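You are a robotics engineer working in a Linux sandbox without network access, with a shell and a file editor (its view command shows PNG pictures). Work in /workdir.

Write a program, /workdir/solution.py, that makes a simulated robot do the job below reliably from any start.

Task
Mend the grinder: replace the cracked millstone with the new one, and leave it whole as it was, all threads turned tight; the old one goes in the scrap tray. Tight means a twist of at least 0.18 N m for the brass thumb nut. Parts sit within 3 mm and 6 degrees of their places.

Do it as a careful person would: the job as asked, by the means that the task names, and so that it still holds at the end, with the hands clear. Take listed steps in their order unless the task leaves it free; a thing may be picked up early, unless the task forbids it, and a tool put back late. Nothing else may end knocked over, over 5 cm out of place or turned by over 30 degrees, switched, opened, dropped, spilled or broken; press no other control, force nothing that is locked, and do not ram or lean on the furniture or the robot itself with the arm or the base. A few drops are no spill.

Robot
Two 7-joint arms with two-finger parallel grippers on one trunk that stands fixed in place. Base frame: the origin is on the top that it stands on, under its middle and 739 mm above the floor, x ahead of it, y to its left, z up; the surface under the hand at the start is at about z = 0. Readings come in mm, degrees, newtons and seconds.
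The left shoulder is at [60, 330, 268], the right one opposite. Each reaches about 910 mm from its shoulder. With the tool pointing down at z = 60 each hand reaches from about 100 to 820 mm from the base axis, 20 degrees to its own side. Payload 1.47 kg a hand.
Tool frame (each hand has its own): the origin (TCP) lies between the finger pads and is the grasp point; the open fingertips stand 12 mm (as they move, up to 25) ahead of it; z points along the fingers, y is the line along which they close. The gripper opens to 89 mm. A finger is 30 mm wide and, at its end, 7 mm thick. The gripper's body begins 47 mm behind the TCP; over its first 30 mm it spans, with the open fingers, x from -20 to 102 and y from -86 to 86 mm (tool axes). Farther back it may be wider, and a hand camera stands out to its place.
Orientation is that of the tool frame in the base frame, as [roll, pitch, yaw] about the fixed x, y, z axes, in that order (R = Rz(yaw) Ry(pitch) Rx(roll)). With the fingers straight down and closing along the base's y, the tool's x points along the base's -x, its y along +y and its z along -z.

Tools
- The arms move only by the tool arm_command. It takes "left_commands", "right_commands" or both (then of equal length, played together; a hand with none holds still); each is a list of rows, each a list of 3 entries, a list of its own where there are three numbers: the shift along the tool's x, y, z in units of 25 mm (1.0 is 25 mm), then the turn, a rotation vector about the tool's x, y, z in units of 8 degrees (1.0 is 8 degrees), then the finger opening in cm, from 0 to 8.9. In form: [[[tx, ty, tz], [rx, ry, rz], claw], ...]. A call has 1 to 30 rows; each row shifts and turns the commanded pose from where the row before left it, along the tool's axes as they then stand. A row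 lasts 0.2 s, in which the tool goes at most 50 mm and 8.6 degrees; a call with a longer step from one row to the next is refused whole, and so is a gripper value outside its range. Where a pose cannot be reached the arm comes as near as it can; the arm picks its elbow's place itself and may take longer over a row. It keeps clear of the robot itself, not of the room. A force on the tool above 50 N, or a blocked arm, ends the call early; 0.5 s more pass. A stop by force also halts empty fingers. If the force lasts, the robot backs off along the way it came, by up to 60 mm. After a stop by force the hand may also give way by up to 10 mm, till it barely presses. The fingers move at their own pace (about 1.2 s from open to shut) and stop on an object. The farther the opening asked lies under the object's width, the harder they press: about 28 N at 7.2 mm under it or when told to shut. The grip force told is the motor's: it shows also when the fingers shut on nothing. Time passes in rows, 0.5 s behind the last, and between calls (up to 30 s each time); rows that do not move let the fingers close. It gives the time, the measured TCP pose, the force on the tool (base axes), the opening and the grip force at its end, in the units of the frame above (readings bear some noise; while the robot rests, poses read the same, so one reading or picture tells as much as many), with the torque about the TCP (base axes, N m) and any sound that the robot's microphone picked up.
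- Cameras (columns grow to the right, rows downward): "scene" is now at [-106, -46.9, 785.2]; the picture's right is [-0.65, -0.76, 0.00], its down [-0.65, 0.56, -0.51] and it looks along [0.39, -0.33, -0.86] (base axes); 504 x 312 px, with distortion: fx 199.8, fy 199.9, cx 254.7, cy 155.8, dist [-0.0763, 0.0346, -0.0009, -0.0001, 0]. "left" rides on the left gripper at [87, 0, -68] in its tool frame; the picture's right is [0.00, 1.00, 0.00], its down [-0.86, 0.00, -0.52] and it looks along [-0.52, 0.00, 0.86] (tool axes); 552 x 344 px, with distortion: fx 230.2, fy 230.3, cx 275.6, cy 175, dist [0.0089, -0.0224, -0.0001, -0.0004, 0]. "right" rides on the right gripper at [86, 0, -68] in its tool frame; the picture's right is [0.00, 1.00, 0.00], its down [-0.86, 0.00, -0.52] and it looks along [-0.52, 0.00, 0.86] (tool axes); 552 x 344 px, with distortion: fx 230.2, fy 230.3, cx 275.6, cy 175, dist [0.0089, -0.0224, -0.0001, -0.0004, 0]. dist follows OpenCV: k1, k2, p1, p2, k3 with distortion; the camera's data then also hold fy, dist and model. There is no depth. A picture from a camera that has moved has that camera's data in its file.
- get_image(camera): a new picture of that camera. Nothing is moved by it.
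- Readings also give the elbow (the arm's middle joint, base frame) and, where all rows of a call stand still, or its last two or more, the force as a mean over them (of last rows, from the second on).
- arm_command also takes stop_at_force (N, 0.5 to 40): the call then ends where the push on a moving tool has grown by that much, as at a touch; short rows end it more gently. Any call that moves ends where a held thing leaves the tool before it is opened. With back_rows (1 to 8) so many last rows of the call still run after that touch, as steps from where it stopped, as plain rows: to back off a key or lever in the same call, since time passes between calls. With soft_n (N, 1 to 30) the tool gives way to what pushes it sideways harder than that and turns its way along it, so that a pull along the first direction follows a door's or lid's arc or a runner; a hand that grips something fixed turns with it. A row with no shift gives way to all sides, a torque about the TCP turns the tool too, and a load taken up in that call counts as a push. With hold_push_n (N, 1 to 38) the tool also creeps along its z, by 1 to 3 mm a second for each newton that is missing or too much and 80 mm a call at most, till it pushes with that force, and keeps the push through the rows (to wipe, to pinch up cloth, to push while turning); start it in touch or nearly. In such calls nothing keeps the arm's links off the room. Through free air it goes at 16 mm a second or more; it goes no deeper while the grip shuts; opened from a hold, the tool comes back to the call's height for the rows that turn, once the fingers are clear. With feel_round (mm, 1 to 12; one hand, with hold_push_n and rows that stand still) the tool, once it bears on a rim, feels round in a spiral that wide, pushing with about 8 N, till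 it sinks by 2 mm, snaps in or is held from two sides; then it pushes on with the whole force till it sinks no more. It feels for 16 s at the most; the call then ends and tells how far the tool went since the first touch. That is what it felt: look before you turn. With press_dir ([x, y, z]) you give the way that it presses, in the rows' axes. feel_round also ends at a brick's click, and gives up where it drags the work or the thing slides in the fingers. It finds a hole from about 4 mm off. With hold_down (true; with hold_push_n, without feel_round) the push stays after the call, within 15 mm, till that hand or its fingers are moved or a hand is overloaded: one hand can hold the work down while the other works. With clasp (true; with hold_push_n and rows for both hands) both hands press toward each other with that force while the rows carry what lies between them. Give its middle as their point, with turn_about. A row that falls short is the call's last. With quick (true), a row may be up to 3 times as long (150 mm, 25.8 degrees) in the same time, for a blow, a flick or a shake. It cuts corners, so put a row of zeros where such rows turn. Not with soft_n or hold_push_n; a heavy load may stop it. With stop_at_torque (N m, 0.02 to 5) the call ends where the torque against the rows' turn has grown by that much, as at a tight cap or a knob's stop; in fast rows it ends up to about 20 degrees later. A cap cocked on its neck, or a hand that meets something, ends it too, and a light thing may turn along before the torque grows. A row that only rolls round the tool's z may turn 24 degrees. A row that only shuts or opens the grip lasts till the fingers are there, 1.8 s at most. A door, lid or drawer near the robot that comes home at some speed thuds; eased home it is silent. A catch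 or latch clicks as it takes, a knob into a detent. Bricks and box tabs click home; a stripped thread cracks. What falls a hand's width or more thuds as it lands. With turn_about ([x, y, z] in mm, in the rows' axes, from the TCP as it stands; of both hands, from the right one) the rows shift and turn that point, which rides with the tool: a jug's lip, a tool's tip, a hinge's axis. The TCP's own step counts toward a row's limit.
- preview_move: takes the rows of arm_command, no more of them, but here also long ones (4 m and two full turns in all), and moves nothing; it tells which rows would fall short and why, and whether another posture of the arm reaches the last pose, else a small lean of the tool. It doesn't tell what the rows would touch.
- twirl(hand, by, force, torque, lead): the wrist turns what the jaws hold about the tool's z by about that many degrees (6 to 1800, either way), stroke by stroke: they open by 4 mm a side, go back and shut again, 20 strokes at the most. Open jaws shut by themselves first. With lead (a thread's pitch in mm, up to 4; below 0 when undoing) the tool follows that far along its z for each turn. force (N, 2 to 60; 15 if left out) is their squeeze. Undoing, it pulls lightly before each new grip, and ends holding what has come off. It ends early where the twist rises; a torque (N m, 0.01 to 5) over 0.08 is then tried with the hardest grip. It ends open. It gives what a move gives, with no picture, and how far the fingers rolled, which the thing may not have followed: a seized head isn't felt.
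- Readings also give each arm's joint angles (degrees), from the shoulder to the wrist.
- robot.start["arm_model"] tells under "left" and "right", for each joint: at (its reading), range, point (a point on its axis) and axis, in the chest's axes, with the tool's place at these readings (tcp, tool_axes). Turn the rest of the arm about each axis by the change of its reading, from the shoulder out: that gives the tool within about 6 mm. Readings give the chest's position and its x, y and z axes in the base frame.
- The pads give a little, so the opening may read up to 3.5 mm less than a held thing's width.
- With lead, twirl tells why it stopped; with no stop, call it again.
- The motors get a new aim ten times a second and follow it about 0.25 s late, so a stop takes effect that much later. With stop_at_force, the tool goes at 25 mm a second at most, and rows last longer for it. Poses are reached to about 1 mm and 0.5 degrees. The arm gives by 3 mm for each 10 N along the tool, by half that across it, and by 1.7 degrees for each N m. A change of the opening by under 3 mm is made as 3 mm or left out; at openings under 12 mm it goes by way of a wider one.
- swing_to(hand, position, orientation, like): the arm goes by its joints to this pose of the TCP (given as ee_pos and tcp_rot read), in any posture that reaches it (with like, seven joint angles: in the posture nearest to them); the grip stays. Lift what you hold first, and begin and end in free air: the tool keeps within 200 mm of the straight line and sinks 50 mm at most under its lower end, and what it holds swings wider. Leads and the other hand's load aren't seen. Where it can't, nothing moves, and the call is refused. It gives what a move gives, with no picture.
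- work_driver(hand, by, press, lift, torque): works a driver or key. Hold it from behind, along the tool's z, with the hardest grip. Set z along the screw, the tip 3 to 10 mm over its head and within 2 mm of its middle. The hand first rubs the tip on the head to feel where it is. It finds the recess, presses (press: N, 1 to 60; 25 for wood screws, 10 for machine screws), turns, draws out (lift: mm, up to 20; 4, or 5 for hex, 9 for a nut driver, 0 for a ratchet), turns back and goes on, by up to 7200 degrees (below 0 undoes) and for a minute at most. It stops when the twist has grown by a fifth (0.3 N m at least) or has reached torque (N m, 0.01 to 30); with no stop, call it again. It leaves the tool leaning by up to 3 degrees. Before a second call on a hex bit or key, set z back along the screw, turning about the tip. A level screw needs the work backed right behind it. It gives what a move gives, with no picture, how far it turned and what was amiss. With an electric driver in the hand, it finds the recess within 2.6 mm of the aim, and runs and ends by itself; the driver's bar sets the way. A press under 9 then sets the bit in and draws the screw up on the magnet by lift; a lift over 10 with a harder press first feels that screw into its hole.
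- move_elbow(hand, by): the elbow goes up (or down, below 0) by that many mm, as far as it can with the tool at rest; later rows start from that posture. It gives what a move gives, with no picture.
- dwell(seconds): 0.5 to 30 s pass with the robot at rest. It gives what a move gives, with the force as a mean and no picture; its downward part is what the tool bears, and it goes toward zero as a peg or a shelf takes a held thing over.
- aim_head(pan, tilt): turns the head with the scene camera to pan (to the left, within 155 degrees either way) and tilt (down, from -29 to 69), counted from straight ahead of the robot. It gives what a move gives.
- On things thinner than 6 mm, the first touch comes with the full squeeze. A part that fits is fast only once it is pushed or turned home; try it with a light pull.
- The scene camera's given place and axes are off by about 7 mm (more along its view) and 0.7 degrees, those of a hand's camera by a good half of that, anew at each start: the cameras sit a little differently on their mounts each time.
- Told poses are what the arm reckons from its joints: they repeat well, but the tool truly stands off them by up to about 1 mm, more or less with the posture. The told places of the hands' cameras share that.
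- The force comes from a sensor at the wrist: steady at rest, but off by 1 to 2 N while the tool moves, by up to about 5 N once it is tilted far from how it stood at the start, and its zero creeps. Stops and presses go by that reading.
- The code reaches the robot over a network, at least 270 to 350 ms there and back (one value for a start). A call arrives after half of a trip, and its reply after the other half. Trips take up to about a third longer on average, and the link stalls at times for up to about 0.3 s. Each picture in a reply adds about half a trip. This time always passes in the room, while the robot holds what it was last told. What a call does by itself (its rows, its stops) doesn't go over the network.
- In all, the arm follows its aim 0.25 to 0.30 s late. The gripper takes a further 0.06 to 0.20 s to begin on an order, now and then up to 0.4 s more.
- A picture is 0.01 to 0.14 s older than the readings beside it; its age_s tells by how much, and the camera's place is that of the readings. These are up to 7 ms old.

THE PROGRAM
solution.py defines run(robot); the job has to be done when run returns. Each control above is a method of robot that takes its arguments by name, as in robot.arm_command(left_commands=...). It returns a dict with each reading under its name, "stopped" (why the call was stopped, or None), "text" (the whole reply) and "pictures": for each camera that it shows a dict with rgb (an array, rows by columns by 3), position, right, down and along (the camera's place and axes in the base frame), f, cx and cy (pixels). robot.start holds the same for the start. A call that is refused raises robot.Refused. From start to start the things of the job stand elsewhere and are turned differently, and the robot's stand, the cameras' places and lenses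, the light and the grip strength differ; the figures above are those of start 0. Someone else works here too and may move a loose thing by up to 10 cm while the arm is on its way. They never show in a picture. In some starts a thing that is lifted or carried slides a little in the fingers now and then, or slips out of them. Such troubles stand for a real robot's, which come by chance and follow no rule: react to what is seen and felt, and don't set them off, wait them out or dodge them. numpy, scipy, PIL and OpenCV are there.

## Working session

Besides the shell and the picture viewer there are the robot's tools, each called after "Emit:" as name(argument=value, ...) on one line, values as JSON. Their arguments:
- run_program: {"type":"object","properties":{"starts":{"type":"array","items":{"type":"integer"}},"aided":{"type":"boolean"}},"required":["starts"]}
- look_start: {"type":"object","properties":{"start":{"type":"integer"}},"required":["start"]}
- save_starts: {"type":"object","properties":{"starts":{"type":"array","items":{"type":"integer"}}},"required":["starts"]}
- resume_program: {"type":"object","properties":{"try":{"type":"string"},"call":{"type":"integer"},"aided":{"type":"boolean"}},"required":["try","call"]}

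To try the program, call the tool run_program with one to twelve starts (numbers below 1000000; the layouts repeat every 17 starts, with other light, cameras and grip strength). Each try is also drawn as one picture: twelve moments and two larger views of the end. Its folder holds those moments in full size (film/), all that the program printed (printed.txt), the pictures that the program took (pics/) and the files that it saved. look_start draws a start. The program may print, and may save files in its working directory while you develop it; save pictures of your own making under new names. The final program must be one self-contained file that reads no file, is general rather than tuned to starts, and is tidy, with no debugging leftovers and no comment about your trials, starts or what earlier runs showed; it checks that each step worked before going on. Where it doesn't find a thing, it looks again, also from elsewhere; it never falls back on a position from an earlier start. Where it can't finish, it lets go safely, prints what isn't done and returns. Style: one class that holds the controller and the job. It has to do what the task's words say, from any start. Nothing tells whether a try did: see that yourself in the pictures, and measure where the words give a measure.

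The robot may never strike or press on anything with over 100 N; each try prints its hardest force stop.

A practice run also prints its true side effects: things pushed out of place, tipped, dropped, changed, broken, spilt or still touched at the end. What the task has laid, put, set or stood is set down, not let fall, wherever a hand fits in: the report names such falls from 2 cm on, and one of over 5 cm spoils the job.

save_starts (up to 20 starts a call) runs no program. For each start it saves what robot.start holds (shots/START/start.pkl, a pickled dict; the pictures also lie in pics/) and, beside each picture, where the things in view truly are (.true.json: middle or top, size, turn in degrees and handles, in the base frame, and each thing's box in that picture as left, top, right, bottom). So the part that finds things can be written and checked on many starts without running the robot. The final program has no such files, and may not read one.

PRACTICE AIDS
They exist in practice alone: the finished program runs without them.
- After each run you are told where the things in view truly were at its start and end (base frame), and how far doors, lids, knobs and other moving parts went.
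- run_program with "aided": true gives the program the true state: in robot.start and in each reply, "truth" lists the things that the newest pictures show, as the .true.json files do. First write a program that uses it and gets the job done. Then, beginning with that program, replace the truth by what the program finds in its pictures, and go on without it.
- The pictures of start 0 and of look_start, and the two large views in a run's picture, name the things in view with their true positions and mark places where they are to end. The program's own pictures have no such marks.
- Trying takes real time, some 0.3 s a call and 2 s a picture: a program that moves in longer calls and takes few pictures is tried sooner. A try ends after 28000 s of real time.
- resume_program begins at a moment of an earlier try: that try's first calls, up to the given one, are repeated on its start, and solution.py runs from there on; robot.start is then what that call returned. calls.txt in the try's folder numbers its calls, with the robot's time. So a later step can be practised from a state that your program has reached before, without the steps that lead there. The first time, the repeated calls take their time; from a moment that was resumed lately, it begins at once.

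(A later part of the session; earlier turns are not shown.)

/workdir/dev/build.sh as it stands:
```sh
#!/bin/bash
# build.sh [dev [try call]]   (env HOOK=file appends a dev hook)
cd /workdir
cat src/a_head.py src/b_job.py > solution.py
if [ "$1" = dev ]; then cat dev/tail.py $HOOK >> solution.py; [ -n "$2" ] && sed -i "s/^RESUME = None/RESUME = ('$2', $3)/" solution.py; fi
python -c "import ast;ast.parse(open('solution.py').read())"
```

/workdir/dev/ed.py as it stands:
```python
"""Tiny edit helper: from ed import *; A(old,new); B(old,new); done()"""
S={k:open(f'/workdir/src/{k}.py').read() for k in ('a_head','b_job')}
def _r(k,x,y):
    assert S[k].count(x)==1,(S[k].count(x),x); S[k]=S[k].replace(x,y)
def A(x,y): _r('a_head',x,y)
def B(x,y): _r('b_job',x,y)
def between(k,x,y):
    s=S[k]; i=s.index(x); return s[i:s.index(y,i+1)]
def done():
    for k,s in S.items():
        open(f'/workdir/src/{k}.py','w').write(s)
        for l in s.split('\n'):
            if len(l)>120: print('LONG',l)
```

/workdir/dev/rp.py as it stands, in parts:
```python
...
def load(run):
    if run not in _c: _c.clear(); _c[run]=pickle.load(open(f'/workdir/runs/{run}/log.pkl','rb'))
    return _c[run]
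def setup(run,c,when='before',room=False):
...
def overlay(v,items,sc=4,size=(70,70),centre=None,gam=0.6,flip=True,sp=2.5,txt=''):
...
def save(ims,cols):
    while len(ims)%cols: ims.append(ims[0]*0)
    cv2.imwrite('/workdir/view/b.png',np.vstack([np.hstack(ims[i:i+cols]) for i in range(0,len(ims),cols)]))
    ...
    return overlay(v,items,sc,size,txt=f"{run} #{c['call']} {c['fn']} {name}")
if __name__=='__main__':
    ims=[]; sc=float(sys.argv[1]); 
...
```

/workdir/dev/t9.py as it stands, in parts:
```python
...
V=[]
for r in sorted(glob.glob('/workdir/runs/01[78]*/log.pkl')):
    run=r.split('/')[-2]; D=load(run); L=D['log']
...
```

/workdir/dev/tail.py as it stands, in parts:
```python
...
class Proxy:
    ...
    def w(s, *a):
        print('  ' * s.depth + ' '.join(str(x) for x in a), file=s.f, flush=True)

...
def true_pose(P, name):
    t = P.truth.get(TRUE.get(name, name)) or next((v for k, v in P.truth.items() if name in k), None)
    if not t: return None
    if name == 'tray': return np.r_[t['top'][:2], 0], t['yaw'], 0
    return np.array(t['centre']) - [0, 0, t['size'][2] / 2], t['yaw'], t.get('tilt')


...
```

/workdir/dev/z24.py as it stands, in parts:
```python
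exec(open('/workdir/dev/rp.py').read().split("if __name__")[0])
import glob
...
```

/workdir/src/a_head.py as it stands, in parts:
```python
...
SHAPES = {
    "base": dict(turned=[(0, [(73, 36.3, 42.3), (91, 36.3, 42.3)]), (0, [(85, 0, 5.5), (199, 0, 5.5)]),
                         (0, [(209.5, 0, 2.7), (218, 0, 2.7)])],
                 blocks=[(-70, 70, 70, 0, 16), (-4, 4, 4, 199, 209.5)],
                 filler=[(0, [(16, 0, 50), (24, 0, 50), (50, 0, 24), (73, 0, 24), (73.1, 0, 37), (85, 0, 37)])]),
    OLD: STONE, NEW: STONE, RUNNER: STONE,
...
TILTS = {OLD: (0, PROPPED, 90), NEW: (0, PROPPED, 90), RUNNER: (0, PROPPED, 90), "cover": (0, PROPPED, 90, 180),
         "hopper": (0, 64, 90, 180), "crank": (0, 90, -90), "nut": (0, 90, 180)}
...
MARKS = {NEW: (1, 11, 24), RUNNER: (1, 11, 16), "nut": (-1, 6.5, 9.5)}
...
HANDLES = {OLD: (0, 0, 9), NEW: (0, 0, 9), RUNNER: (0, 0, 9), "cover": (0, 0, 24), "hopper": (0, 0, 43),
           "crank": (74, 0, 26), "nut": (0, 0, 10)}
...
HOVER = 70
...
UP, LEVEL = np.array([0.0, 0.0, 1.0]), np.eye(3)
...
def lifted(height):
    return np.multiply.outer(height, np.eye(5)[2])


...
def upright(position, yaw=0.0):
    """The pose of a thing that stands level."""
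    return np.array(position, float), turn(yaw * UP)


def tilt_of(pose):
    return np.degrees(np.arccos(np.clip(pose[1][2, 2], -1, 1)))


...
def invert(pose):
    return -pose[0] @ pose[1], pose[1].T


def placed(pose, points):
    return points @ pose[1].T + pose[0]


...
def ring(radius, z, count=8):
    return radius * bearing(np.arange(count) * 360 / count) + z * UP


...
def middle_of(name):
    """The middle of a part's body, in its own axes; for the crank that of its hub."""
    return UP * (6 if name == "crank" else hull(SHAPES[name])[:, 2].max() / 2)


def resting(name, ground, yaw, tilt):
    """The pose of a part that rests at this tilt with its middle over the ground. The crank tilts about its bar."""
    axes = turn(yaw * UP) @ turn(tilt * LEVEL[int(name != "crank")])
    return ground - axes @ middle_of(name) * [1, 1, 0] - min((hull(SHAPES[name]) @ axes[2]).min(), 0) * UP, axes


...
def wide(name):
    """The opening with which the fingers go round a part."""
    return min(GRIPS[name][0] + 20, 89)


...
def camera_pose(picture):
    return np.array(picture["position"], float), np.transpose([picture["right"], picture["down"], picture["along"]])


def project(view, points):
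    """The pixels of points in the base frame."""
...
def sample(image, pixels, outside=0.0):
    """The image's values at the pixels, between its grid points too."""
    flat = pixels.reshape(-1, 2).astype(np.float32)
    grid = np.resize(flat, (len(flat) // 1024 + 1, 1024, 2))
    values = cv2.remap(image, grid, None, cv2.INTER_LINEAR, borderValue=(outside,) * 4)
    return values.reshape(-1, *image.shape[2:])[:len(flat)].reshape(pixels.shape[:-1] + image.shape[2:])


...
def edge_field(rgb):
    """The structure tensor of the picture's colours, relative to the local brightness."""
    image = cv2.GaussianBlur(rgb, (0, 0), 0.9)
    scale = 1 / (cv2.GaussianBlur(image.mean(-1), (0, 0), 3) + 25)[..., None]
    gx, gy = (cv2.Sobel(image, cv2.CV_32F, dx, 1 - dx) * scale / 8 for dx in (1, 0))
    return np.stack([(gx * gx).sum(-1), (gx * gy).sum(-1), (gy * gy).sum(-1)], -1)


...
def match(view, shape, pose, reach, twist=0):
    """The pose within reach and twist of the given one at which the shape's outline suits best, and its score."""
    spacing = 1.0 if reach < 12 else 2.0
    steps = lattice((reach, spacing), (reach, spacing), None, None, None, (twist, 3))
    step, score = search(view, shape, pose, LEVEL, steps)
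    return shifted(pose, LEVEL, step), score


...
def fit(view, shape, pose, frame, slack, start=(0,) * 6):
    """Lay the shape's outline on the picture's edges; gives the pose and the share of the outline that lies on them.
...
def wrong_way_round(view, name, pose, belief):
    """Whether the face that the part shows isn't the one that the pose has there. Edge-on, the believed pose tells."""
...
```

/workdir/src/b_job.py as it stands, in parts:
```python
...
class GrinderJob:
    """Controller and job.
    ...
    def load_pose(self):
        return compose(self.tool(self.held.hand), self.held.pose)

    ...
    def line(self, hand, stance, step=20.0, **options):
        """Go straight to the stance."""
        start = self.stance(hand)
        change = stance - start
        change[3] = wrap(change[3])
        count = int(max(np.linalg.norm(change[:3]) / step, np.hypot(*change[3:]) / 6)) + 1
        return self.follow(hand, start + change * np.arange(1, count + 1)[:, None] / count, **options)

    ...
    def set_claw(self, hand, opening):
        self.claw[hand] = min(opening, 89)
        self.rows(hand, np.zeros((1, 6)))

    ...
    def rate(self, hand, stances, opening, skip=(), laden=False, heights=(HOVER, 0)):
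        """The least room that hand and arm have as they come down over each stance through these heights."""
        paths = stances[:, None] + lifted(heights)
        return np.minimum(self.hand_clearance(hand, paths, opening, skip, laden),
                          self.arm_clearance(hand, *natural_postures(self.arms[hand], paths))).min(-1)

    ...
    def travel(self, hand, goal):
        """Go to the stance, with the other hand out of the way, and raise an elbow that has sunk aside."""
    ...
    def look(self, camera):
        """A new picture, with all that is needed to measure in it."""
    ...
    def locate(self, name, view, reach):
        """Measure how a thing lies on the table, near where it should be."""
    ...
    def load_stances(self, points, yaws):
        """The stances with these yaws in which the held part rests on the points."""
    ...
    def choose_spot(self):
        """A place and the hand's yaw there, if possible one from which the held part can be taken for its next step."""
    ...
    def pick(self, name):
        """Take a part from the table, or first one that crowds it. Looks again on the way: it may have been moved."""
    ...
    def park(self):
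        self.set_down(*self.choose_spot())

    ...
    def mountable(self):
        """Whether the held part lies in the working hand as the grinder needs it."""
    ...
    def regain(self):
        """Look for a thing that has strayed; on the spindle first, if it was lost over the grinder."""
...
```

```bash
cd /workdir && export OMP_NUM_THREADS=1 OPENBLAS_NUM_THREADS=1 && cat > dev/nutdata.py <<'E'
# collect views of a nut on the table: (tag, view, pose found by the outline) -> dev/nuts.pkl
exec(open('/workdir/dev/rp.py').read().split("if __name__")[0])
import glob,json
out=[]
def unaided(run,nums):
    for n in nums:
        f=glob.glob(f'/workdir/runs/{run}/pics/{n}_*.png')[0]; p=json.load(open(f[:-3]+'json')); im=cv2.imread(f); rgb=im[...,::-1].astype(np.float32)
        v=SimpleNamespace(rgb=rgb,edges=edge_field(rgb),eye=camera_pose(p),f=p['f'],fy=p['fy'],cx=p['cx'],cy=p['cy'],dist=p['dist'],tool=None,opening=None,load=None)
        b=cv2.GaussianBlur(im.astype(np.float32),(0,0),1)+6
        m=((np.log(b[...,1]/b[...,0])>0.6)&(np.log(b[...,2]/b[...,1])<0.6)).astype(np.float32); m[:,:220]=0; m[:,335:]=0; m[:70]=0; m[265:]=0
        y,x=np.unravel_index(cv2.blur(m,(31,31)).argmax(),m.shape); ray=v.eye[1]@[(x-v.cx)/v.f,(y-v.cy)/v.fy,1]
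        g=v.eye[0]+ray*(11-v.eye[0][2])/ray[2]; g[2]=0
        G=[resting('nut',g,s,t) for t in TILTS['nut'] for s in (range(0,360,12) if t%180 else [0])]
        pose,score=max([match(v,SHAPES['nut'],q,11) for q in G],key=lambda r:r[1]+0.06*(tilt_of(r[0])<1))
        out.append((f'{run[9:]}:{n}',v,pose))
unaided('046_start65432',(296,299,301,309,311,313,323,325,327,329,341,346,348,357,362,366,368,379,382,384,395,397,399,408,410,413))
for d in sorted(sum([glob.glob('/workdir/runs/'+a+'*/log.pkl') for a in sys.argv[1:]],[])):
    run=d.split('/')[-2]
    try:
        for c in load(run)['ctx']:
            if c['fn']=='locate' and c['what']=='nut' and 'result' in c and ('nut' in c['before'].get('unsure',()) or run>='038'):
                j,v,r=setup(run,c); v.tints=None; out.append((f"{run[1:3]}.{run[9:]}:{c['call']}",v,c['result']))
    except Exception as e: print(run,repr(e))
for t,v,p in out: v.edges=None; v.rgb=v.rgb.astype(np.uint8)
pickle.dump(out,open('/workdir/dev/nuts.pkl','wb')); print(len(out),Counter(round(tilt_of(p)/90) for t,v,p in out))
E
timeout 570 python dev/nutdata.py 028 029 030 037 038 039
```

```text
122 Counter({0: 92, 1: 25, 2: 5})
```

```bash
cd /workdir && export OMP_NUM_THREADS=1 OPENBLAS_NUM_THREADS=1 && cat > dev/nut1.py <<'E'
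exec(open('/workdir/dev/rp.py').read().split("if __name__")[0])
D=pickle.load(open('/workdir/dev/nuts.pkl','rb'))
def old(view,pose,name='nut'):
    side, inner, outer = MARKS[name]
    eye, middle = placed(invert(pose), view.eye[0]) - HANDLES[name], HANDLES[name][2]
    facing = eye[2] / np.linalg.norm(eye)
    z = middle + np.sign(facing) * (2 * middle_of(name)[2] - middle)
    face = placed(pose, np.array([ring(radius, z, 64) for radius in np.linspace(inner, outer, 7)]))
    contrast = np.sqrt(sample(view.edges, project(view, face))[..., ::2].sum(-1))
    return facing,np.median(contrast.max(0))
ims=[]
for k,(t,v,p) in enumerate(D):
    v.rgb=v.rgb.astype(np.float32); v.edges=edge_field(v.rgb)
    if k>=26 and tilt_of(p)<1 and k%3: continue
    q,_=fit(v,SHAPES['nut'],p,LEVEL,(3,3,1,0,0,3*(1<tilt_of(p)<179))); f,c=old(v,q)
    d=np.linalg.norm(v.eye[0]-p[0]); sc=d/30
    im=overlay(v,[(SHAPES['nut'],q)],sc,(75/sc,75/sc),sp=4,flip=False); im=cv2.resize(im,(150,150))
    cv2.putText(im,f'{k} t{tilt_of(p):.0f} f{f:.1f} {c:.3f}',(2,12),0,0.42,(255,255,255),1); ims.append(im)
save(ims,10)
E
python dev/nut1.py
```

```text
(no output)
```

View /workdir/view/b.png

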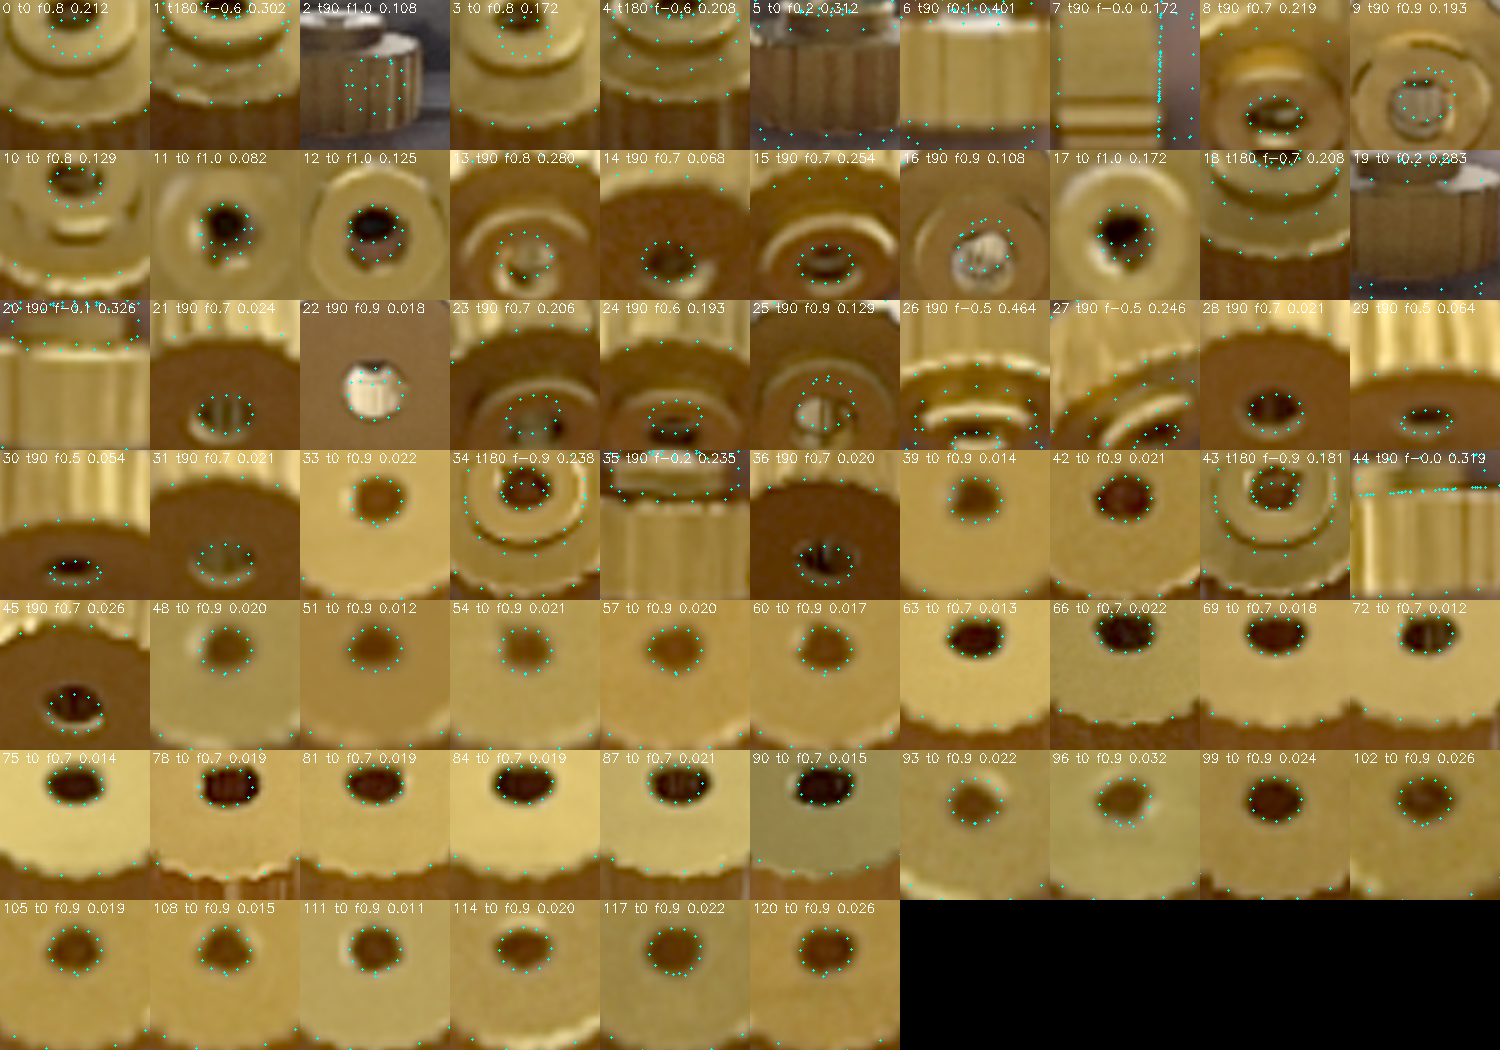

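```bash
cd /workdir && export OMP_NUM_THREADS=1 OPENBLAS_NUM_THREADS=1 && cat > dev/nut2.py <<'E'
exec(open('/workdir/dev/rp.py').read().split("if __name__")[0])
import glob
from multiprocessing import Pool
def measure(view,name,pose):
    side, inner, outer = MARKS[name]
    eye, middle = placed(invert(pose), view.eye[0]) - HANDLES[name], HANDLES[name][2]
    facing = eye[2] / np.linalg.norm(eye)
    z = middle + np.sign(facing) * (2 * middle_of(name)[2] - middle)
    face = placed(pose, np.array([ring(radius, z, 64) for radius in np.linspace(inner, outer, 7)]))
    contrast = np.sqrt(sample(view.edges, project(view, face))[..., ::2].sum(-1))
    return facing,np.median(contrast.max(0)),np.linalg.norm(eye)
def one(d):
    run=d.split('/')[-2]; out=[]
    for c in load(run)['ctx']:
        if c['fn'] in('locate','find') and c['what'] in MARKS and 'result' in c:
            try: j,v,r=setup(run,c)
            except Exception: continue
            f,m,dist=measure(v,c['what'],c['result']); t=true_pose(r,c['what'])
            if c['fn']=='locate': out.append((c['what'],run,c['call'],f,m,dist,tilt_of(c['result']),t and t[2],c['what'] in c['before'].get('unsure',())))
    return out
with Pool(4) as p: R=sum(p.map(one,sorted(sum([glob.glob('/workdir/runs/'+a+'*/log.pkl') for a in sys.argv[1:]],[]))),[])
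pickle.dump(R,open('/workdir/dev/marks.pkl','wb'))
for name in MARKS:
    for marked in (True,False):
        X=[x for x in R if x[0]==name and abs(x[3])>=0.5 and (x[3]*MARKS[name][0]>0)==marked]
        if X:
            m=np.array([x[4] for x in X]); print(name,'marked' if marked else 'plain',len(X),np.round(np.percentile(m,[0,2,10,50,90,98,100])*1000))
            for x in sorted(X,key=lambda x:x[4]*(1 if marked else -1))[:4]: print('    ',x[1],x[2],'f %.2f m %.3f d %.0f tilt %.0f'%x[3:7],'true',x[7],x[8])
E
nproc; timeout 570 python dev/nut2.py 028 029 030 037 038 039
```

```text
1
new millstone marked 71 [ 86.  88. 100. 124. 151. 162. 171.]
     038_start307 166 f 0.66 m 0.086 d 144 tilt 0 true 0 False
     038_start308 166 f 0.66 m 0.087 d 152 tilt 0 true 0 False
     030_start108 161 f 0.65 m 0.089 d 152 tilt 0 true 0 False
     028_start7 190 f 0.65 m 0.090 d 146 tilt 0 true 0 False
runner stone marked 102 [123. 132. 169. 209. 264. 279. 287.]
     038_start307 150 f 0.62 m 0.123 d 141 tilt 0 true 0 False
     028_start2 199 f 0.63 m 0.126 d 142 tilt 0 true 0 True
     028_start7 206 f 0.64 m 0.131 d 139 tilt 0 true 0 False
     028_start7 173 f 0.64 m 0.146 d 140 tilt 0 true 0 False
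runner stone plain 2 [20. 21. 22. 28. 34. 35. 35.]
     029_start9 193 f -0.73 m 0.035 d 141 tilt 180 true 180 False
     029_start9 190 f -0.78 m 0.020 d 162 tilt 180 true 180 True
nut marked 5 [184. 186. 195. 215. 229. 236. 238.]
     030_start102 250 f -0.88 m 0.184 d 177 tilt 180 true 0 True
     028_start1 307 f -0.66 m 0.212 d 122 tilt 90 true 90 False
     028_start6 322 f -0.74 m 0.215 d 156 tilt 180 true 180 False
     030_start102 252 f -0.65 m 0.215 d 147 tilt 180 true 0 False
nut plain 156 [ 8. 10. 13. 17. 23. 34. 60.]
     029_start8 327 f 0.71 m 0.060 d 163 tilt 0 true 0 True
     028_start1 321 f 0.50 m 0.039 d 119 tilt 90 true 90 False
     039_start331 283 f 0.89 m 0.034 d 179 tilt 0 true 0 False
     039_start335 94 f 0.88 m 0.034 d 188 tilt 0 true 0 False
```

```bash
cd /workdir && PYTHONPATH=dev python - <<'E'
from ed import *
A(between('a_head','def wrong_way_round','# ---------------------------------------------------------------------- pictures: tints'), '''def wrong_way_round(view, name, pose, belief):
    """Whether the face that the part shows isn't the one that the pose has there. In doubt, the believed pose tells."""
    side, inner, outer = MARKS[name]
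    eye, middle = placed(invert(pose), view.eye[0]) - HANDLES[name], HANDLES[name][2]
    facing = eye[2] / np.linalg.norm(eye)
    z = middle + np.sign(facing) * (2 * middle_of(name)[2] - middle)
    face = placed(pose, np.array([ring(radius, z, 64) for radius in np.linspace(inner, outer, 7)]))
    marked = np.median(np.sqrt(sample(view.edges, project(view, face))[..., ::2].sum(-1)).max(0)) - 0.065
    if abs(facing) < 0.5 or abs(marked) < 0.012:
        return pose[1][:, 2] @ belief[1][:, 2] < 0
    return marked * facing * side < 0


''')
B('''        self.unsure = set()  # parts that may have toppled
''','''        self.unsure = set()  # parts that may have toppled
        self.suspect = set()  # parts that ever were unsure: which way round they lie is checked at each look
''')
B('''        if name in self.unsure and name in MARKS and wrong_way_round(view, name, found, self.places[name]):
''','''        self.suspect |= self.unsure
        if name in self.suspect and name in MARKS and wrong_way_round(view, name, found, self.places[name]):
''')
B('''        pose = self.locate(name, self.look(hand), 1)
''','''        pose = self.locate(name, self.look(hand), 1)
        if pose[1][:, 2] @ planned[1][:, 2] < 0:
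            raise LookupError(f"the {name} lies the other way round")
''')
B("if tries[stage] > 24:","if tries[stage] > 48:")
done()
E
cat > dev/hnut.py <<'E'
def HOOK(job, P):
    """Practice only: drop the freed nut again and again, and let the job get it upright into the hand each time."""
    rng = np.random.default_rng(int(abs(P.start['right_ee_pos'][0] * 10)) + 5)
    S = SimpleNamespace(n=0, steps=0, out=[]); adv0 = GrinderJob.advance; und0 = GrinderJob.leave
    def advance(self):
        if 'nut' in self.stack: return adv0(self)
        S.steps += 1; self.scrapped = S.n  # a new stage for each drop
        if self.strayed: return self.regain()
        if not self.held: return self.pick('nut')
        if not self.mountable(): return self.park()
        hand = self.held.hand; spot, yaw = self.choose_spot(); st = self.load_stances(spot, yaw) + lifted(HOVER)
        self.travel(hand, st); self.look(hand)
        if S.n: S.out[-1] += f'/{S.steps}st'
        if S.n == 4: self.tight = True; return
        S.n += 1; S.steps = 0
        for _ in range(20):
            aim = st + [0, 0, rng.uniform(-25, 40), 0, rng.choice([-55, -50, -45, 40, 44])]
            if self.rate(hand, aim[None], 47, heights=(0,))[0] > 15: break
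        else: aim = st
        self.line(hand, aim); origin, axes = self.load_pose(); self.held = None; self.set_claw(hand, wide('nut'))
        self.places['nut'] = upright(origin * [1, 1, 0]); S.out.append(f'd{S.n}'); P.w('DROP', origin)
        self.strayed.add('nut'); self.unsure.add('nut'); self.regain()
        S.out[-1] += f":t{tilt_of(self.places['nut']):.0f}"
    def leave(self): print(*S.out); und0(self)
    GrinderJob.advance = advance; GrinderJob.leave = leave
E
HOOK=dev/hnut.py dev/build.sh dev && awk 'length>120' src/*.py | wc -l
```

```text
0
```

Emit:
run_program(starts=[65432,600,601,602,603,604,605,606,607,608,609,610], aided=true)

```text
start 65432: the program ran to its end; ended at 621 s after 248 calls; force stops 0; side effects: none; picture: runs/047_start65432/film.png
truly, at the start (base frame, mm): new millstone middle [202.0, 16.0, 9.0], turned -159.0 degrees; grey runner stone middle [155.0, 170.0, 112.0], turned -90.0 degrees; stone cover middle [155.0, 170.0, 116.0], turned -90.0 degrees; grinder hopper middle [155.0, 170.0, 163.0], turned -90.0 degrees; grinder crank middle [155.0, 132.0, 219.0], turned -90.0 degrees; brass thumb nut middle [155.0, 170.0, 219.0], turned -90.0 degrees; scrap top [80.0, -170.0, 4.0], turned -85.0 degrees; grinder leaflet middle [500.0, -70.0, 133.0], turned -98.0 degrees
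truly, at the end (base frame, mm): new millstone middle [256.0, -74.0, 9.0], turned -149.0 degrees; stone cover middle [155.0, 170.0, 116.0], turned -90.0 degrees; grinder hopper middle [155.0, 170.0, 163.0], turned -90.0 degrees; grinder crank middle [155.0, 131.0, 216.0], turned -90.0 degrees; brass thumb nut middle [311.0, 101.0, 8.0], turned -60.0 degrees; scrap top [80.0, -170.0, 4.0], turned -85.0 degrees
Trying again, as the nut slipped out of the fingers.
Trying again, as the left hand didn't get where it should: the arm fell short.
d1:t0/3st d2:t90/12st d3:t0/8st d4:t0/2st
calls 249 time 621.1 cpu 55 tight True #135 nut slipped out of fingers|#193 left hand didn't get where it should: arm fell short

start 600: the program ran to its end; ended at 568 s after 253 calls; force stops 0; side effects: none; picture: runs/047_start600/film.png
truly, at the start (base frame, mm): new millstone middle [128.0, -238.0, 9.0], turned -30.0 degrees; grey runner stone middle [201.0, -124.0, 112.0], turned -45.0 degrees; stone cover middle [201.0, -124.0, 116.0], turned -45.0 degrees; grinder hopper middle [201.0, -124.0, 163.0], turned -45.0 degrees; grinder crank middle [228.0, -150.0, 219.0], turned -45.0 degrees; brass thumb nut middle [201.0, -124.0, 219.0], turned -45.0 degrees; scrap top [407.0, -432.0, 4.0], turned -53.0 degrees; scrap tray middle [407.0, -432.0, 11.0], turned -53.0 degrees
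truly, at the end (base frame, mm): new millstone middle [128.0, -238.0, 9.0], turned -30.0 degrees; stone cover middle [201.0, -124.0, 116.0], turned -45.0 degrees; grinder hopper middle [201.0, -124.0, 163.0], turned -45.0 degrees; grinder crank middle [229.0, -152.0, 216.0], turned -45.0 degrees; brass thumb nut middle [280.0, 39.0, 8.0], turned -30.0 degrees; scrap top [407.0, -432.0, 4.0], turned -53.0 degrees
Trying again, as the nut isn't where it was.
Trying again, as the nut isn't where it was.
Trying again, as the nut isn't where it was.
d1:t90/4st d2:t0/7st d3:t0/11st d4:t90/4st
calls 254 time 567.6 cpu 42 tight True #175 nut?|#185 nut?|#193 nut?

start 601: the program ran to its end; ended at 599 s after 261 calls; force stops 0; side effects: none; picture: runs/047_start601/film.png
truly, at the start (base frame, mm): new millstone middle [275.0, -281.0, 9.0], turned -27.0 degrees; grey runner stone middle [255.0, -130.0, 112.0], turned -90.0 degrees; stone cover middle [255.0, -130.0, 116.0], turned -90.0 degrees; grinder hopper middle [255.0, -130.0, 163.0], turned -90.0 degrees; grinder crank middle [255.0, -168.0, 219.0], turned -90.0 degrees; brass thumb nut middle [255.0, -130.0, 219.0], turned -90.0 degrees; scrap top [257.0, -450.0, 4.0], turned -89.0 degrees; grinder leaflet middle [525.0, -423.0, 133.0], turned -87.0 degrees; grinder base middle [255.0, -130.0, 109.0], turned -90.0 degrees; scrap tray middle [257.0, -450.0, 11.0], turned -89.0 degrees
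truly, at the end (base frame, mm): new millstone middle [275.0, -281.0, 9.0], turned -27.0 degrees; stone cover middle [255.0, -130.0, 116.0], turned -90.0 degrees; grinder hopper middle [255.0, -130.0, 163.0], turned -90.0 degrees; grinder crank middle [255.0, -169.0, 216.0], turned -90.0 degrees; brass thumb nut middle [236.0, -43.0, 13.0], turned 70.0 degrees; scrap top [257.0, -450.0, 4.0], turned -89.0 degrees
Trying again, as the nut slipped out of the fingers.
Trying again, as the nut lies where no hand has room to take it.
Trying again, as the nut lies where no hand has room to take it.
Trying again, as the nut lies where no hand has room to take it.
Trying again, as the nut lies where no hand has room to take it.
Trying again, as the nut lies where no hand has room to take it.
Trying again, as the nut lies where no hand has room to take it.
Trying again, as the nut lies where no hand has room to take it.
Trying again, as the nut lies where no hand has room to take it.
Trying again, as the nut lies where no hand has room to take it.
Trying again, as the nut lies where no hand has room to take it.
Trying again, as the nut lies where no hand has room to take it.
Trying again, as the nut lies where no hand has room to take it.
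Trying again, as the nut lies where no hand has room to take it.
Trying again, as the nut lies where no hand has room to take it.
Trying again, as the nut lies where no hand has room to take it.
Trying again, as the nut lies where no hand has room to take it.
Trying again, as the nut lies where no hand has room to take it.
Trying again, as the nut lies where no hand has room to take it.
Trying again, as the nut lies where no hand has room to take it.
Trying again, as the nut lies where no hand has room to take it.
Trying again, as the nut lies where no hand has room to take it.
Stopped, as the nut lies where no hand has room to take it. Not done: the new millstone isn't on the grinder; the nut isn't on the grinder.
d1:t180/5st d2:t90/4st d3:t90
calls 262 time 598.8 cpu 61 tight False #88 nut slipped out of fingers|#162 nut lies where no hand has room to take it|#168 nut lies where no hand has room to take it|#171 nut lies where no hand has room to take it|#174 nut lies where no hand has room to take it|#177 nut lies where no hand has room

start 602: the program ran to its end; ended at 429 s after 192 calls; force stops 0; side effects: none; picture: runs/047_start602/film.png
truly, at the start (base frame, mm): new millstone middle [195.0, -338.0, 9.0], turned -61.0 degrees; grey runner stone middle [166.0, -159.0, 112.0], turned -45.0 degrees; stone cover middle [166.0, -159.0, 116.0], turned -45.0 degrees; grinder hopper middle [166.0, -159.0, 163.0], turned -45.0 degrees; grinder crank middle [193.0, -186.0, 219.0], turned -45.0 degrees; brass thumb nut middle [166.0, -159.0, 219.0], turned -45.0 degrees; scrap top [326.0, -490.0, 4.0], turned -29.0 degrees; grinder base middle [166.0, -159.0, 109.0], turned -45.0 degrees; grinder leaflet middle [507.0, -252.0, 133.0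], turned -40.0 degrees; scrap tray middle [326.0, -490.0, 11.0], turned -29.0 degrees
truly, at the end (base frame, mm): new millstone middle [195.0, -338.0, 9.0], turned -61.0 degrees; stone cover middle [166.0, -159.0, 116.0], turned -45.0 degrees; grinder hopper middle [166.0, -159.0, 163.0], turned -45.0 degrees; grinder crank middle [193.0, -187.0, 216.0], turned -45.0 degrees; brass thumb nut middle [280.0, -20.0, 8.0], turned -58.0 degrees; scrap top [326.0, -490.0, 4.0], turned -29.0 degrees
d1:t0/7st d2:t0/2st d3:t0/2st d4:t90/4st
calls 193 time 428.3 cpu 27 tight True

start 603: the program ran to its end; ended at 404 s after 185 calls; force stops 0; side effects: none; picture: runs/047_start603/film.png
truly, at the start (base frame, mm): new millstone middle [424.0, 77.0, 9.0], turned 84.0 degrees; grey runner stone middle [265.0, 131.0, 112.0], turned 45.0 degrees; stone cover middle [265.0, 131.0, 116.0], turned 45.0 degrees; grinder hopper middle [265.0, 131.0, 163.0], turned 45.0 degrees; grinder crank middle [292.0, 157.0, 219.0], turned 45.0 degrees; brass thumb nut middle [265.0, 131.0, 219.0], turned 45.0 degrees; scrap top [528.0, 283.0, 4.0], turned 66.0 degrees; grinder leaflet middle [350.0, 543.0, 133.0], turned 60.0 degrees; grinder base middle [265.0, 131.0, 109.0], turned 45.0 degrees
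truly, at the end (base frame, mm): new millstone middle [424.0, 77.0, 9.0], turned 84.0 degrees; stone cover middle [265.0, 131.0, 116.0], turned 45.0 degrees; grinder hopper middle [265.0, 131.0, 163.0], turned 45.0 degrees; grinder crank middle [293.0, 158.0, 216.0], turned 45.0 degrees; brass thumb nut middle [283.0, -81.0, 8.0], turned -160.0 degrees; scrap top [528.0, 283.0, 4.0], turned 66.0 degrees
Trying again, as the nut isn't where it was.
d1:t0/2st d2:t0/2st d3:t0/4st d4:t0/7st
calls 186 time 404.0 cpu 26 tight True #123 nut?

start 604: the program ran to its end; ended at 543 s after 240 calls; force stops 0; side effects: none; picture: runs/047_start604/film.png
truly, at the start (base frame, mm): new millstone middle [300.0, -195.0, 9.0], turned 137.0 degrees; grey runner stone middle [201.0, -124.0, 112.0], turned -45.0 degrees; stone cover middle [201.0, -124.0, 116.0], turned -45.0 degrees; grinder hopper middle [201.0, -124.0, 163.0], turned -45.0 degrees; grinder crank middle [228.0, -150.0, 219.0], turned -45.0 degrees; brass thumb nut middle [201.0, -124.0, 219.0], turned -45.0 degrees; scrap top [363.0, -355.0, 4.0], turned -147.0 degrees; grinder base middle [201.0, -124.0, 109.0], turned -45.0 degrees
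truly, at the end (base frame, mm): new millstone middle [300.0, -195.0, 9.0], turned 137.0 degrees; stone cover middle [202.0, -124.0, 116.0], turned -45.0 degrees; grinder hopper middle [201.0, -124.0, 163.0], turned -45.0 degrees; grinder crank middle [229.0, -151.0, 216.0], turned -45.0 degrees; brass thumb nut middle [191.0, 101.0, 8.0], turned 101.0 degrees; scrap top [363.0, -355.0, 4.0], turned -147.0 degrees
Trying again, as the nut isn't where it was.
Trying again, as the right hand didn't get where it should: stopped in row 17 (right hand): the arm was blocked (forearm on something outside); the commanded pose is now the measured one.
d1:t0/7st d2:t90/4st d3:t0/6st d4:t0/8st
calls 241 time 542.8 cpu 47 tight True #177 nut?|#202 right hand didn't get where it should: stopped in row 17 (right hand): arm was blocked (forearm on something outside); commanded pose is now measured one

start 605: the program ran to its end; ended at 453 s after 206 calls; force stops 0; side effects: none; picture: runs/047_start605/film.png
truly, at the start (base frame, mm): new millstone middle [247.0, -355.0, 9.0], turned -19.0 degrees; grey runner stone middle [237.0, -159.0, 112.0], turned -45.0 degrees; stone cover middle [237.0, -159.0, 116.0], turned -45.0 degrees; grinder hopper middle [237.0, -159.0, 163.0], turned -45.0 degrees; grinder crank middle [263.0, -186.0, 219.0], turned -45.0 degrees; brass thumb nut middle [237.0, -159.0, 219.0], turned -45.0 degrees; scrap top [535.0, -384.0, 4.0], turned -43.0 degrees; scrap tray middle [535.0, -384.0, 11.0], turned -43.0 degrees
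truly, at the end (base frame, mm): new millstone middle [247.0, -355.0, 9.0], turned -19.0 degrees; stone cover middle [238.0, -158.0, 116.0], turned -45.0 degrees; grinder hopper middle [239.0, -158.0, 163.0], turned -45.0 degrees; grinder crank middle [264.0, -187.0, 216.0], turned -45.0 degrees; brass thumb nut middle [221.0, 41.0, 8.0], turned 44.0 degrees; scrap top [535.0, -384.0, 4.0], turned -43.0 degrees
Trying again, as the nut slipped out of the fingers.
Trying again, as the nut slipped out of the fingers.
Trying again, as the nut isn't where it was.
d1:t0/2st d2:t0/9st d3:t0/2st d4:t0/6st
calls 207 time 453.1 cpu 34 tight True #112 nut slipped out of fingers|#138 nut slipped out of fingers|#184 nut?

start 606: the program ran to its end; ended at 501 s after 223 calls; force stops 0; side effects: none; picture: runs/047_start606/film.png
truly, at the start (base frame, mm): new millstone middle [161.0, -21.0, 9.0], turned -91.0 degrees; grey runner stone middle [205.0, 120.0, 112.0], turned -90.0 degrees; stone cover middle [205.0, 120.0, 116.0], turned -90.0 degrees; grinder hopper middle [205.0, 120.0, 163.0], turned -90.0 degrees; grinder crank middle [205.0, 82.0, 219.0], turned -90.0 degrees; brass thumb nut middle [205.0, 120.0, 219.0], turned -90.0 degrees; scrap top [281.0, -206.0, 4.0], turned -94.0 degrees; grinder leaflet middle [537.0, -118.0, 133.0], turned -99.0 degrees
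truly, at the end (base frame, mm): new millstone middle [161.0, -21.0, 9.0], turned -91.0 degrees; stone cover middle [205.0, 120.0, 116.0], turned -90.0 degrees; grinder hopper middle [205.0, 120.0, 163.0], turned -90.0 degrees; grinder crank middle [205.0, 81.0, 216.0], turned -90.0 degrees; brass thumb nut middle [293.0, 128.0, 13.0], turned 9.0 degrees; scrap top [281.0, -206.0, 4.0], turned -94.0 degrees
Trying again, as the nut lies where no hand has room to take it.
Trying again, as the nut lies where no hand has room to take it.
Trying again, as the nut lies where no hand has room to take it.
Trying again, as the nut lies where no hand has room to take it.
Trying again, as the nut lies where no hand has room to take it.
Trying again, as the nut lies where no hand has room to take it.
Trying again, as the nut lies where no hand has room to take it.
Trying again, as the nut lies where no hand has room to take it.
Trying again, as the nut lies where no hand has room to take it.
Trying again, as the nut lies where no hand has room to take it.
Trying again, as the nut lies where no hand has room to take it.
Trying again, as the nut lies where no hand has room to take it.
Trying again, as the nut lies where no hand has room to take it.
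Trying again, as the nut lies where no hand has room to take it.
Trying again, as the nut lies where no hand has room to take it.
Trying again, as the nut lies where no hand has room to take it.
Trying again, as the nut lies where no hand has room to take it.
Trying again, as the nut lies where no hand has room to take it.
Trying again, as the nut lies where no hand has room to take it.
Trying again, as the nut lies where no hand has room to take it.
Trying again, as the nut lies where no hand has room to take it.
Trying again, as the nut lies where no hand has room to take it.
Stopped, as the nut lies where no hand has room to take it. Not done: the new millstone isn't on the grinder; the nut isn't on the grinder.
d1:t0/4st d2:t90
calls 224 time 500.8 cpu 61 tight False #123 nut lies where no hand has room to take it|#128 nut lies where no hand has room to take it|#131 nut lies where no hand has room to take it|#134 nut lies where no hand has room to take it|#137 nut lies where no hand has room to take it|#141 nut lies where

start 607: the program ran to its end; ended at 645 s after 278 calls; force stops 0; side effects: none; picture: runs/047_start607/film.png
truly, at the start (base frame, mm): new millstone middle [147.0, 29.0, 9.0], turned 1.0 degrees; grey runner stone middle [155.0, 170.0, 112.0], turned -90.0 degrees; stone cover middle [155.0, 170.0, 116.0], turned -90.0 degrees; grinder hopper middle [155.0, 170.0, 163.0], turned -90.0 degrees; grinder crank middle [155.0, 132.0, 219.0], turned -90.0 degrees; brass thumb nut middle [155.0, 170.0, 219.0], turned -90.0 degrees; scrap top [8.0, -147.0, 4.0], turned -108.0 degrees; grinder leaflet middle [515.0, -77.0, 133.0], turned -91.0 degrees
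truly, at the end (base frame, mm): new millstone middle [147.0, 29.0, 9.0], turned 1.0 degrees; grey runner stone middle [155.0, 170.0, 112.0], turned -90.0 degrees; stone cover middle [155.0, 170.0, 116.0], turned -90.0 degrees; grinder hopper middle [155.0, 170.0, 163.0], turned -90.0 degrees; grinder crank middle [155.0, 131.0, 216.0], turned -90.0 degrees; brass thumb nut middle [240.0, 187.0, 13.0], turned -17.0 degrees; scrap top [8.0, -147.0, 4.0], turned -108.0 degrees
Trying again, as the nut lies where no hand has room to take it.
Trying again, as the nut lies where no hand has room to take it.
Trying again, as the nut lies where no hand has room to take it.
Trying again, as the nut lies where no hand has room to take it.
Trying again, as the nut lies where no hand has room to take it.
Trying again, as the nut lies where no hand has room to take it.
Trying again, as the nut lies where no hand has room to take it.
Trying again, as the nut lies where no hand has room to take it.
Trying again, as the nut lies where no hand has room to take it.
Trying again, as the nut lies where no hand has room to take it.
Trying again, as the nut lies where no hand has room to take it.
Trying again, as the nut lies where no hand has room to take it.
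Trying again, as the nut lies where no hand has room to take it.
Trying again, as the nut lies where no hand has room to take it.
Trying again, as the nut lies where no hand has room to take it.
Trying again, as the nut lies where no hand has room to take it.
Trying again, as the nut lies where no hand has room to take it.
Trying again, as the nut lies where no hand has room to take it.
Trying again, as the nut lies where no hand has room to take it.
Trying again, as the nut lies where no hand has room to take it.
Trying again, as the nut lies where no hand has room to take it.
Trying again, as the nut lies where no hand has room to take it.
Trying again, as the nut lies where no hand has room to take it.
Stopped, as the nut lies where no hand has room to take it. Not done: the new millstone isn't on the grinder; the nut isn't on the grinder.
d1:t0/2st d2:t90/5st d3:t90/5st d4:t90
calls 279 time 644.4 cpu 69 tight False #177 nut lies where no hand has room to take it|#183 nut lies where no hand has room to take it|#186 nut lies where no hand has room to take it|#191 nut lies where no hand has room to take it|#194 nut lies where no hand has room to take it|#199 nut lies where

start 608: the program ran to its end; ended at 583 s after 241 calls; force stops 0; side effects: none; picture: runs/047_start608/film.png
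truly, at the start (base frame, mm): new millstone middle [267.0, -45.0, 9.0], turned -120.0 degrees; grey runner stone middle [205.0, 120.0, 112.0], turned -90.0 degrees; stone cover middle [205.0, 120.0, 116.0], turned -90.0 degrees; grinder hopper middle [205.0, 120.0, 163.0], turned -90.0 degrees; grinder crank middle [205.0, 82.0, 219.0], turned -90.0 degrees; brass thumb nut middle [205.0, 120.0, 219.0], turned -90.0 degrees; scrap top [167.0, -194.0, 4.0], turned -70.0 degrees; grinder leaflet middle [535.0, -81.0, 133.0], turned -92.0 degrees; grinder base middle [205.0, 120.0, 109.0], turned -90.0 degrees; scrap tray middle [167.0, -194.0, 11.0], turned -70.0 degrees
truly, at the end (base frame, mm): new millstone middle [267.0, -45.0, 9.0], turned -120.0 degrees; stone cover middle [205.0, 120.0, 116.0], turned -90.0 degrees; grinder hopper middle [205.0, 120.0, 163.0], turned -90.0 degrees; grinder crank middle [205.0, 81.0, 216.0], turned -90.0 degrees; brass thumb nut middle [430.0, 251.0, 8.0], turned -170.0 degrees; scrap top [167.0, -194.0, 4.0], turned -70.0 degrees
Trying again, as the nut slipped out of the fingers.
d1:t0/10st d2:t0/2st d3:t90/5st d4:t0/7st
calls 242 time 583.2 cpu 68 tight True #105 nut slipped out of fingers

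start 609: the program ran to its end; ended at 766 s after 327 calls; force stops 0; side effects: none; picture: runs/047_start609/film.png
truly, at the start (base frame, mm): new millstone middle [343.0, -182.0, 9.0], turned 113.0 degrees; grey runner stone middle [201.0, -124.0, 112.0], turned -45.0 degrees; stone cover middle [201.0, -124.0, 116.0], turned -45.0 degrees; grinder hopper middle [201.0, -124.0, 163.0], turned -45.0 degrees; grinder crank middle [228.0, -150.0, 219.0], turned -45.0 degrees; brass thumb nut middle [201.0, -124.0, 219.0], turned -45.0 degrees; scrap top [422.0, -416.0, 4.0], turned -21.0 degrees; grinder leaflet middle [551.0, -96.0, 133.0], turned -57.0 degrees; scrap tray middle [422.0, -416.0, 11.0], turned -21.0 degrees; grinder base middle [201.0, -124.0, 109.0], turned -45.0 degrees
truly, at the end (base frame, mm): new millstone middle [343.0, -182.0, 9.0], turned 113.0 degrees; stone cover middle [202.0, -124.0, 116.0], turned -45.0 degrees; grinder hopper middle [202.0, -124.0, 163.0], turned -45.0 degrees; grinder crank middle [229.0, -152.0, 216.0], turned -45.0 degrees; brass thumb nut middle [378.0, 61.0, 13.0], turned -42.0 degrees; scrap top [422.0, -416.0, 4.0], turned -21.0 degrees
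Trying again, as the nut isn't where it was.
Trying again, as the nut slipped out of the fingers.
Trying again, as the nut lies where no hand has room to take it.
Trying again, as the nut lies where no hand has room to take it.
Trying again, as the nut lies where no hand has room to take it.
Trying again, as the nut lies where no hand has room to take it.
Trying again, as the nut lies where no hand has room to take it.
Trying again, as the nut lies where no hand has room to take it.
Trying again, as the nut lies where no hand has room to take it.
Trying again, as the nut lies where no hand has room to take it.
Trying again, as the nut lies where no hand has room to take it.
Trying again, as the nut lies where no hand has room to take it.
Trying again, as the nut lies where no hand has room to take it.
Trying again, as the nut lies where no hand has room to take it.
Trying again, as the nut lies where no hand has room to take it.
Trying again, as the nut lies where no hand has room to take it.
Trying again, as the nut lies where no hand has room to take it.
Trying again, as the nut lies where no hand has room to take it.
Trying again, as the nut lies where no hand has room to take it.
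Trying again, as the nut lies where no hand has room to take it.
Trying again, as the nut lies where no hand has room to take it.
Trying again, as the nut lies where no hand has room to take it.
Trying again, as the nut lies where no hand has room to take it.
Stopped, as the nut lies where no hand has room to take it. Not done: the new millstone isn't on the grinder; the nut isn't on the grinder.
d1:t0/10st d2:t0/2st d3:t90/6st d4:t0
calls 328 time 765.4 cpu 87 tight False #101 nut?|#208 nut slipped out of fingers|#211 nut lies where no hand has room to take it|#216 nut lies where no hand has room to take it|#219 nut lies where no hand has room to take it|#224 nut lies where no hand has room to take it|#229 nut lies where no han

start 610: the program ran to its end; ended at 545 s after 230 calls; force stops 0; side effects: none; picture: runs/047_start610/film.png
truly, at the start (base frame, mm): new millstone middle [214.0, -239.0, 9.0], turned 153.0 degrees; grey runner stone middle [166.0, -88.0, 112.0], turned -45.0 degrees; stone cover middle [166.0, -88.0, 116.0], turned -45.0 degrees; grinder hopper middle [166.0, -88.0, 163.0], turned -45.0 degrees; grinder crank middle [193.0, -115.0, 219.0], turned -45.0 degrees; brass thumb nut middle [166.0, -88.0, 219.0], turned -45.0 degrees; scrap top [392.0, -384.0, 4.0], turned -27.0 degrees; grinder base middle [166.0, -88.0, 109.0], turned -45.0 degrees; scrap tray middle [392.0, -384.0, 11.0], turned -27.0 degrees; grinder leaflet middle [592.0, -247.0, 133.0], turned -42.0 degrees
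truly, at the end (base frame, mm): new millstone middle [214.0, -239.0, 9.0], turned 153.0 degrees; stone cover middle [166.0, -88.0, 116.0], turned -45.0 degrees; grinder hopper middle [166.0, -88.0, 163.0], turned -45.0 degrees; grinder crank middle [194.0, -116.0, 216.0], turned -45.0 degrees; brass thumb nut middle [341.0, 10.0, 8.0], turned 73.0 degrees; scrap top [392.0, -384.0, 4.0], turned -27.0 degrees
Trying again, as the nut slipped out of the fingers.
d1:t0/4st d2:t90/11st d3:t0/2st d4:t0/2st
calls 231 time 544.4 cpu 43 tight True
```

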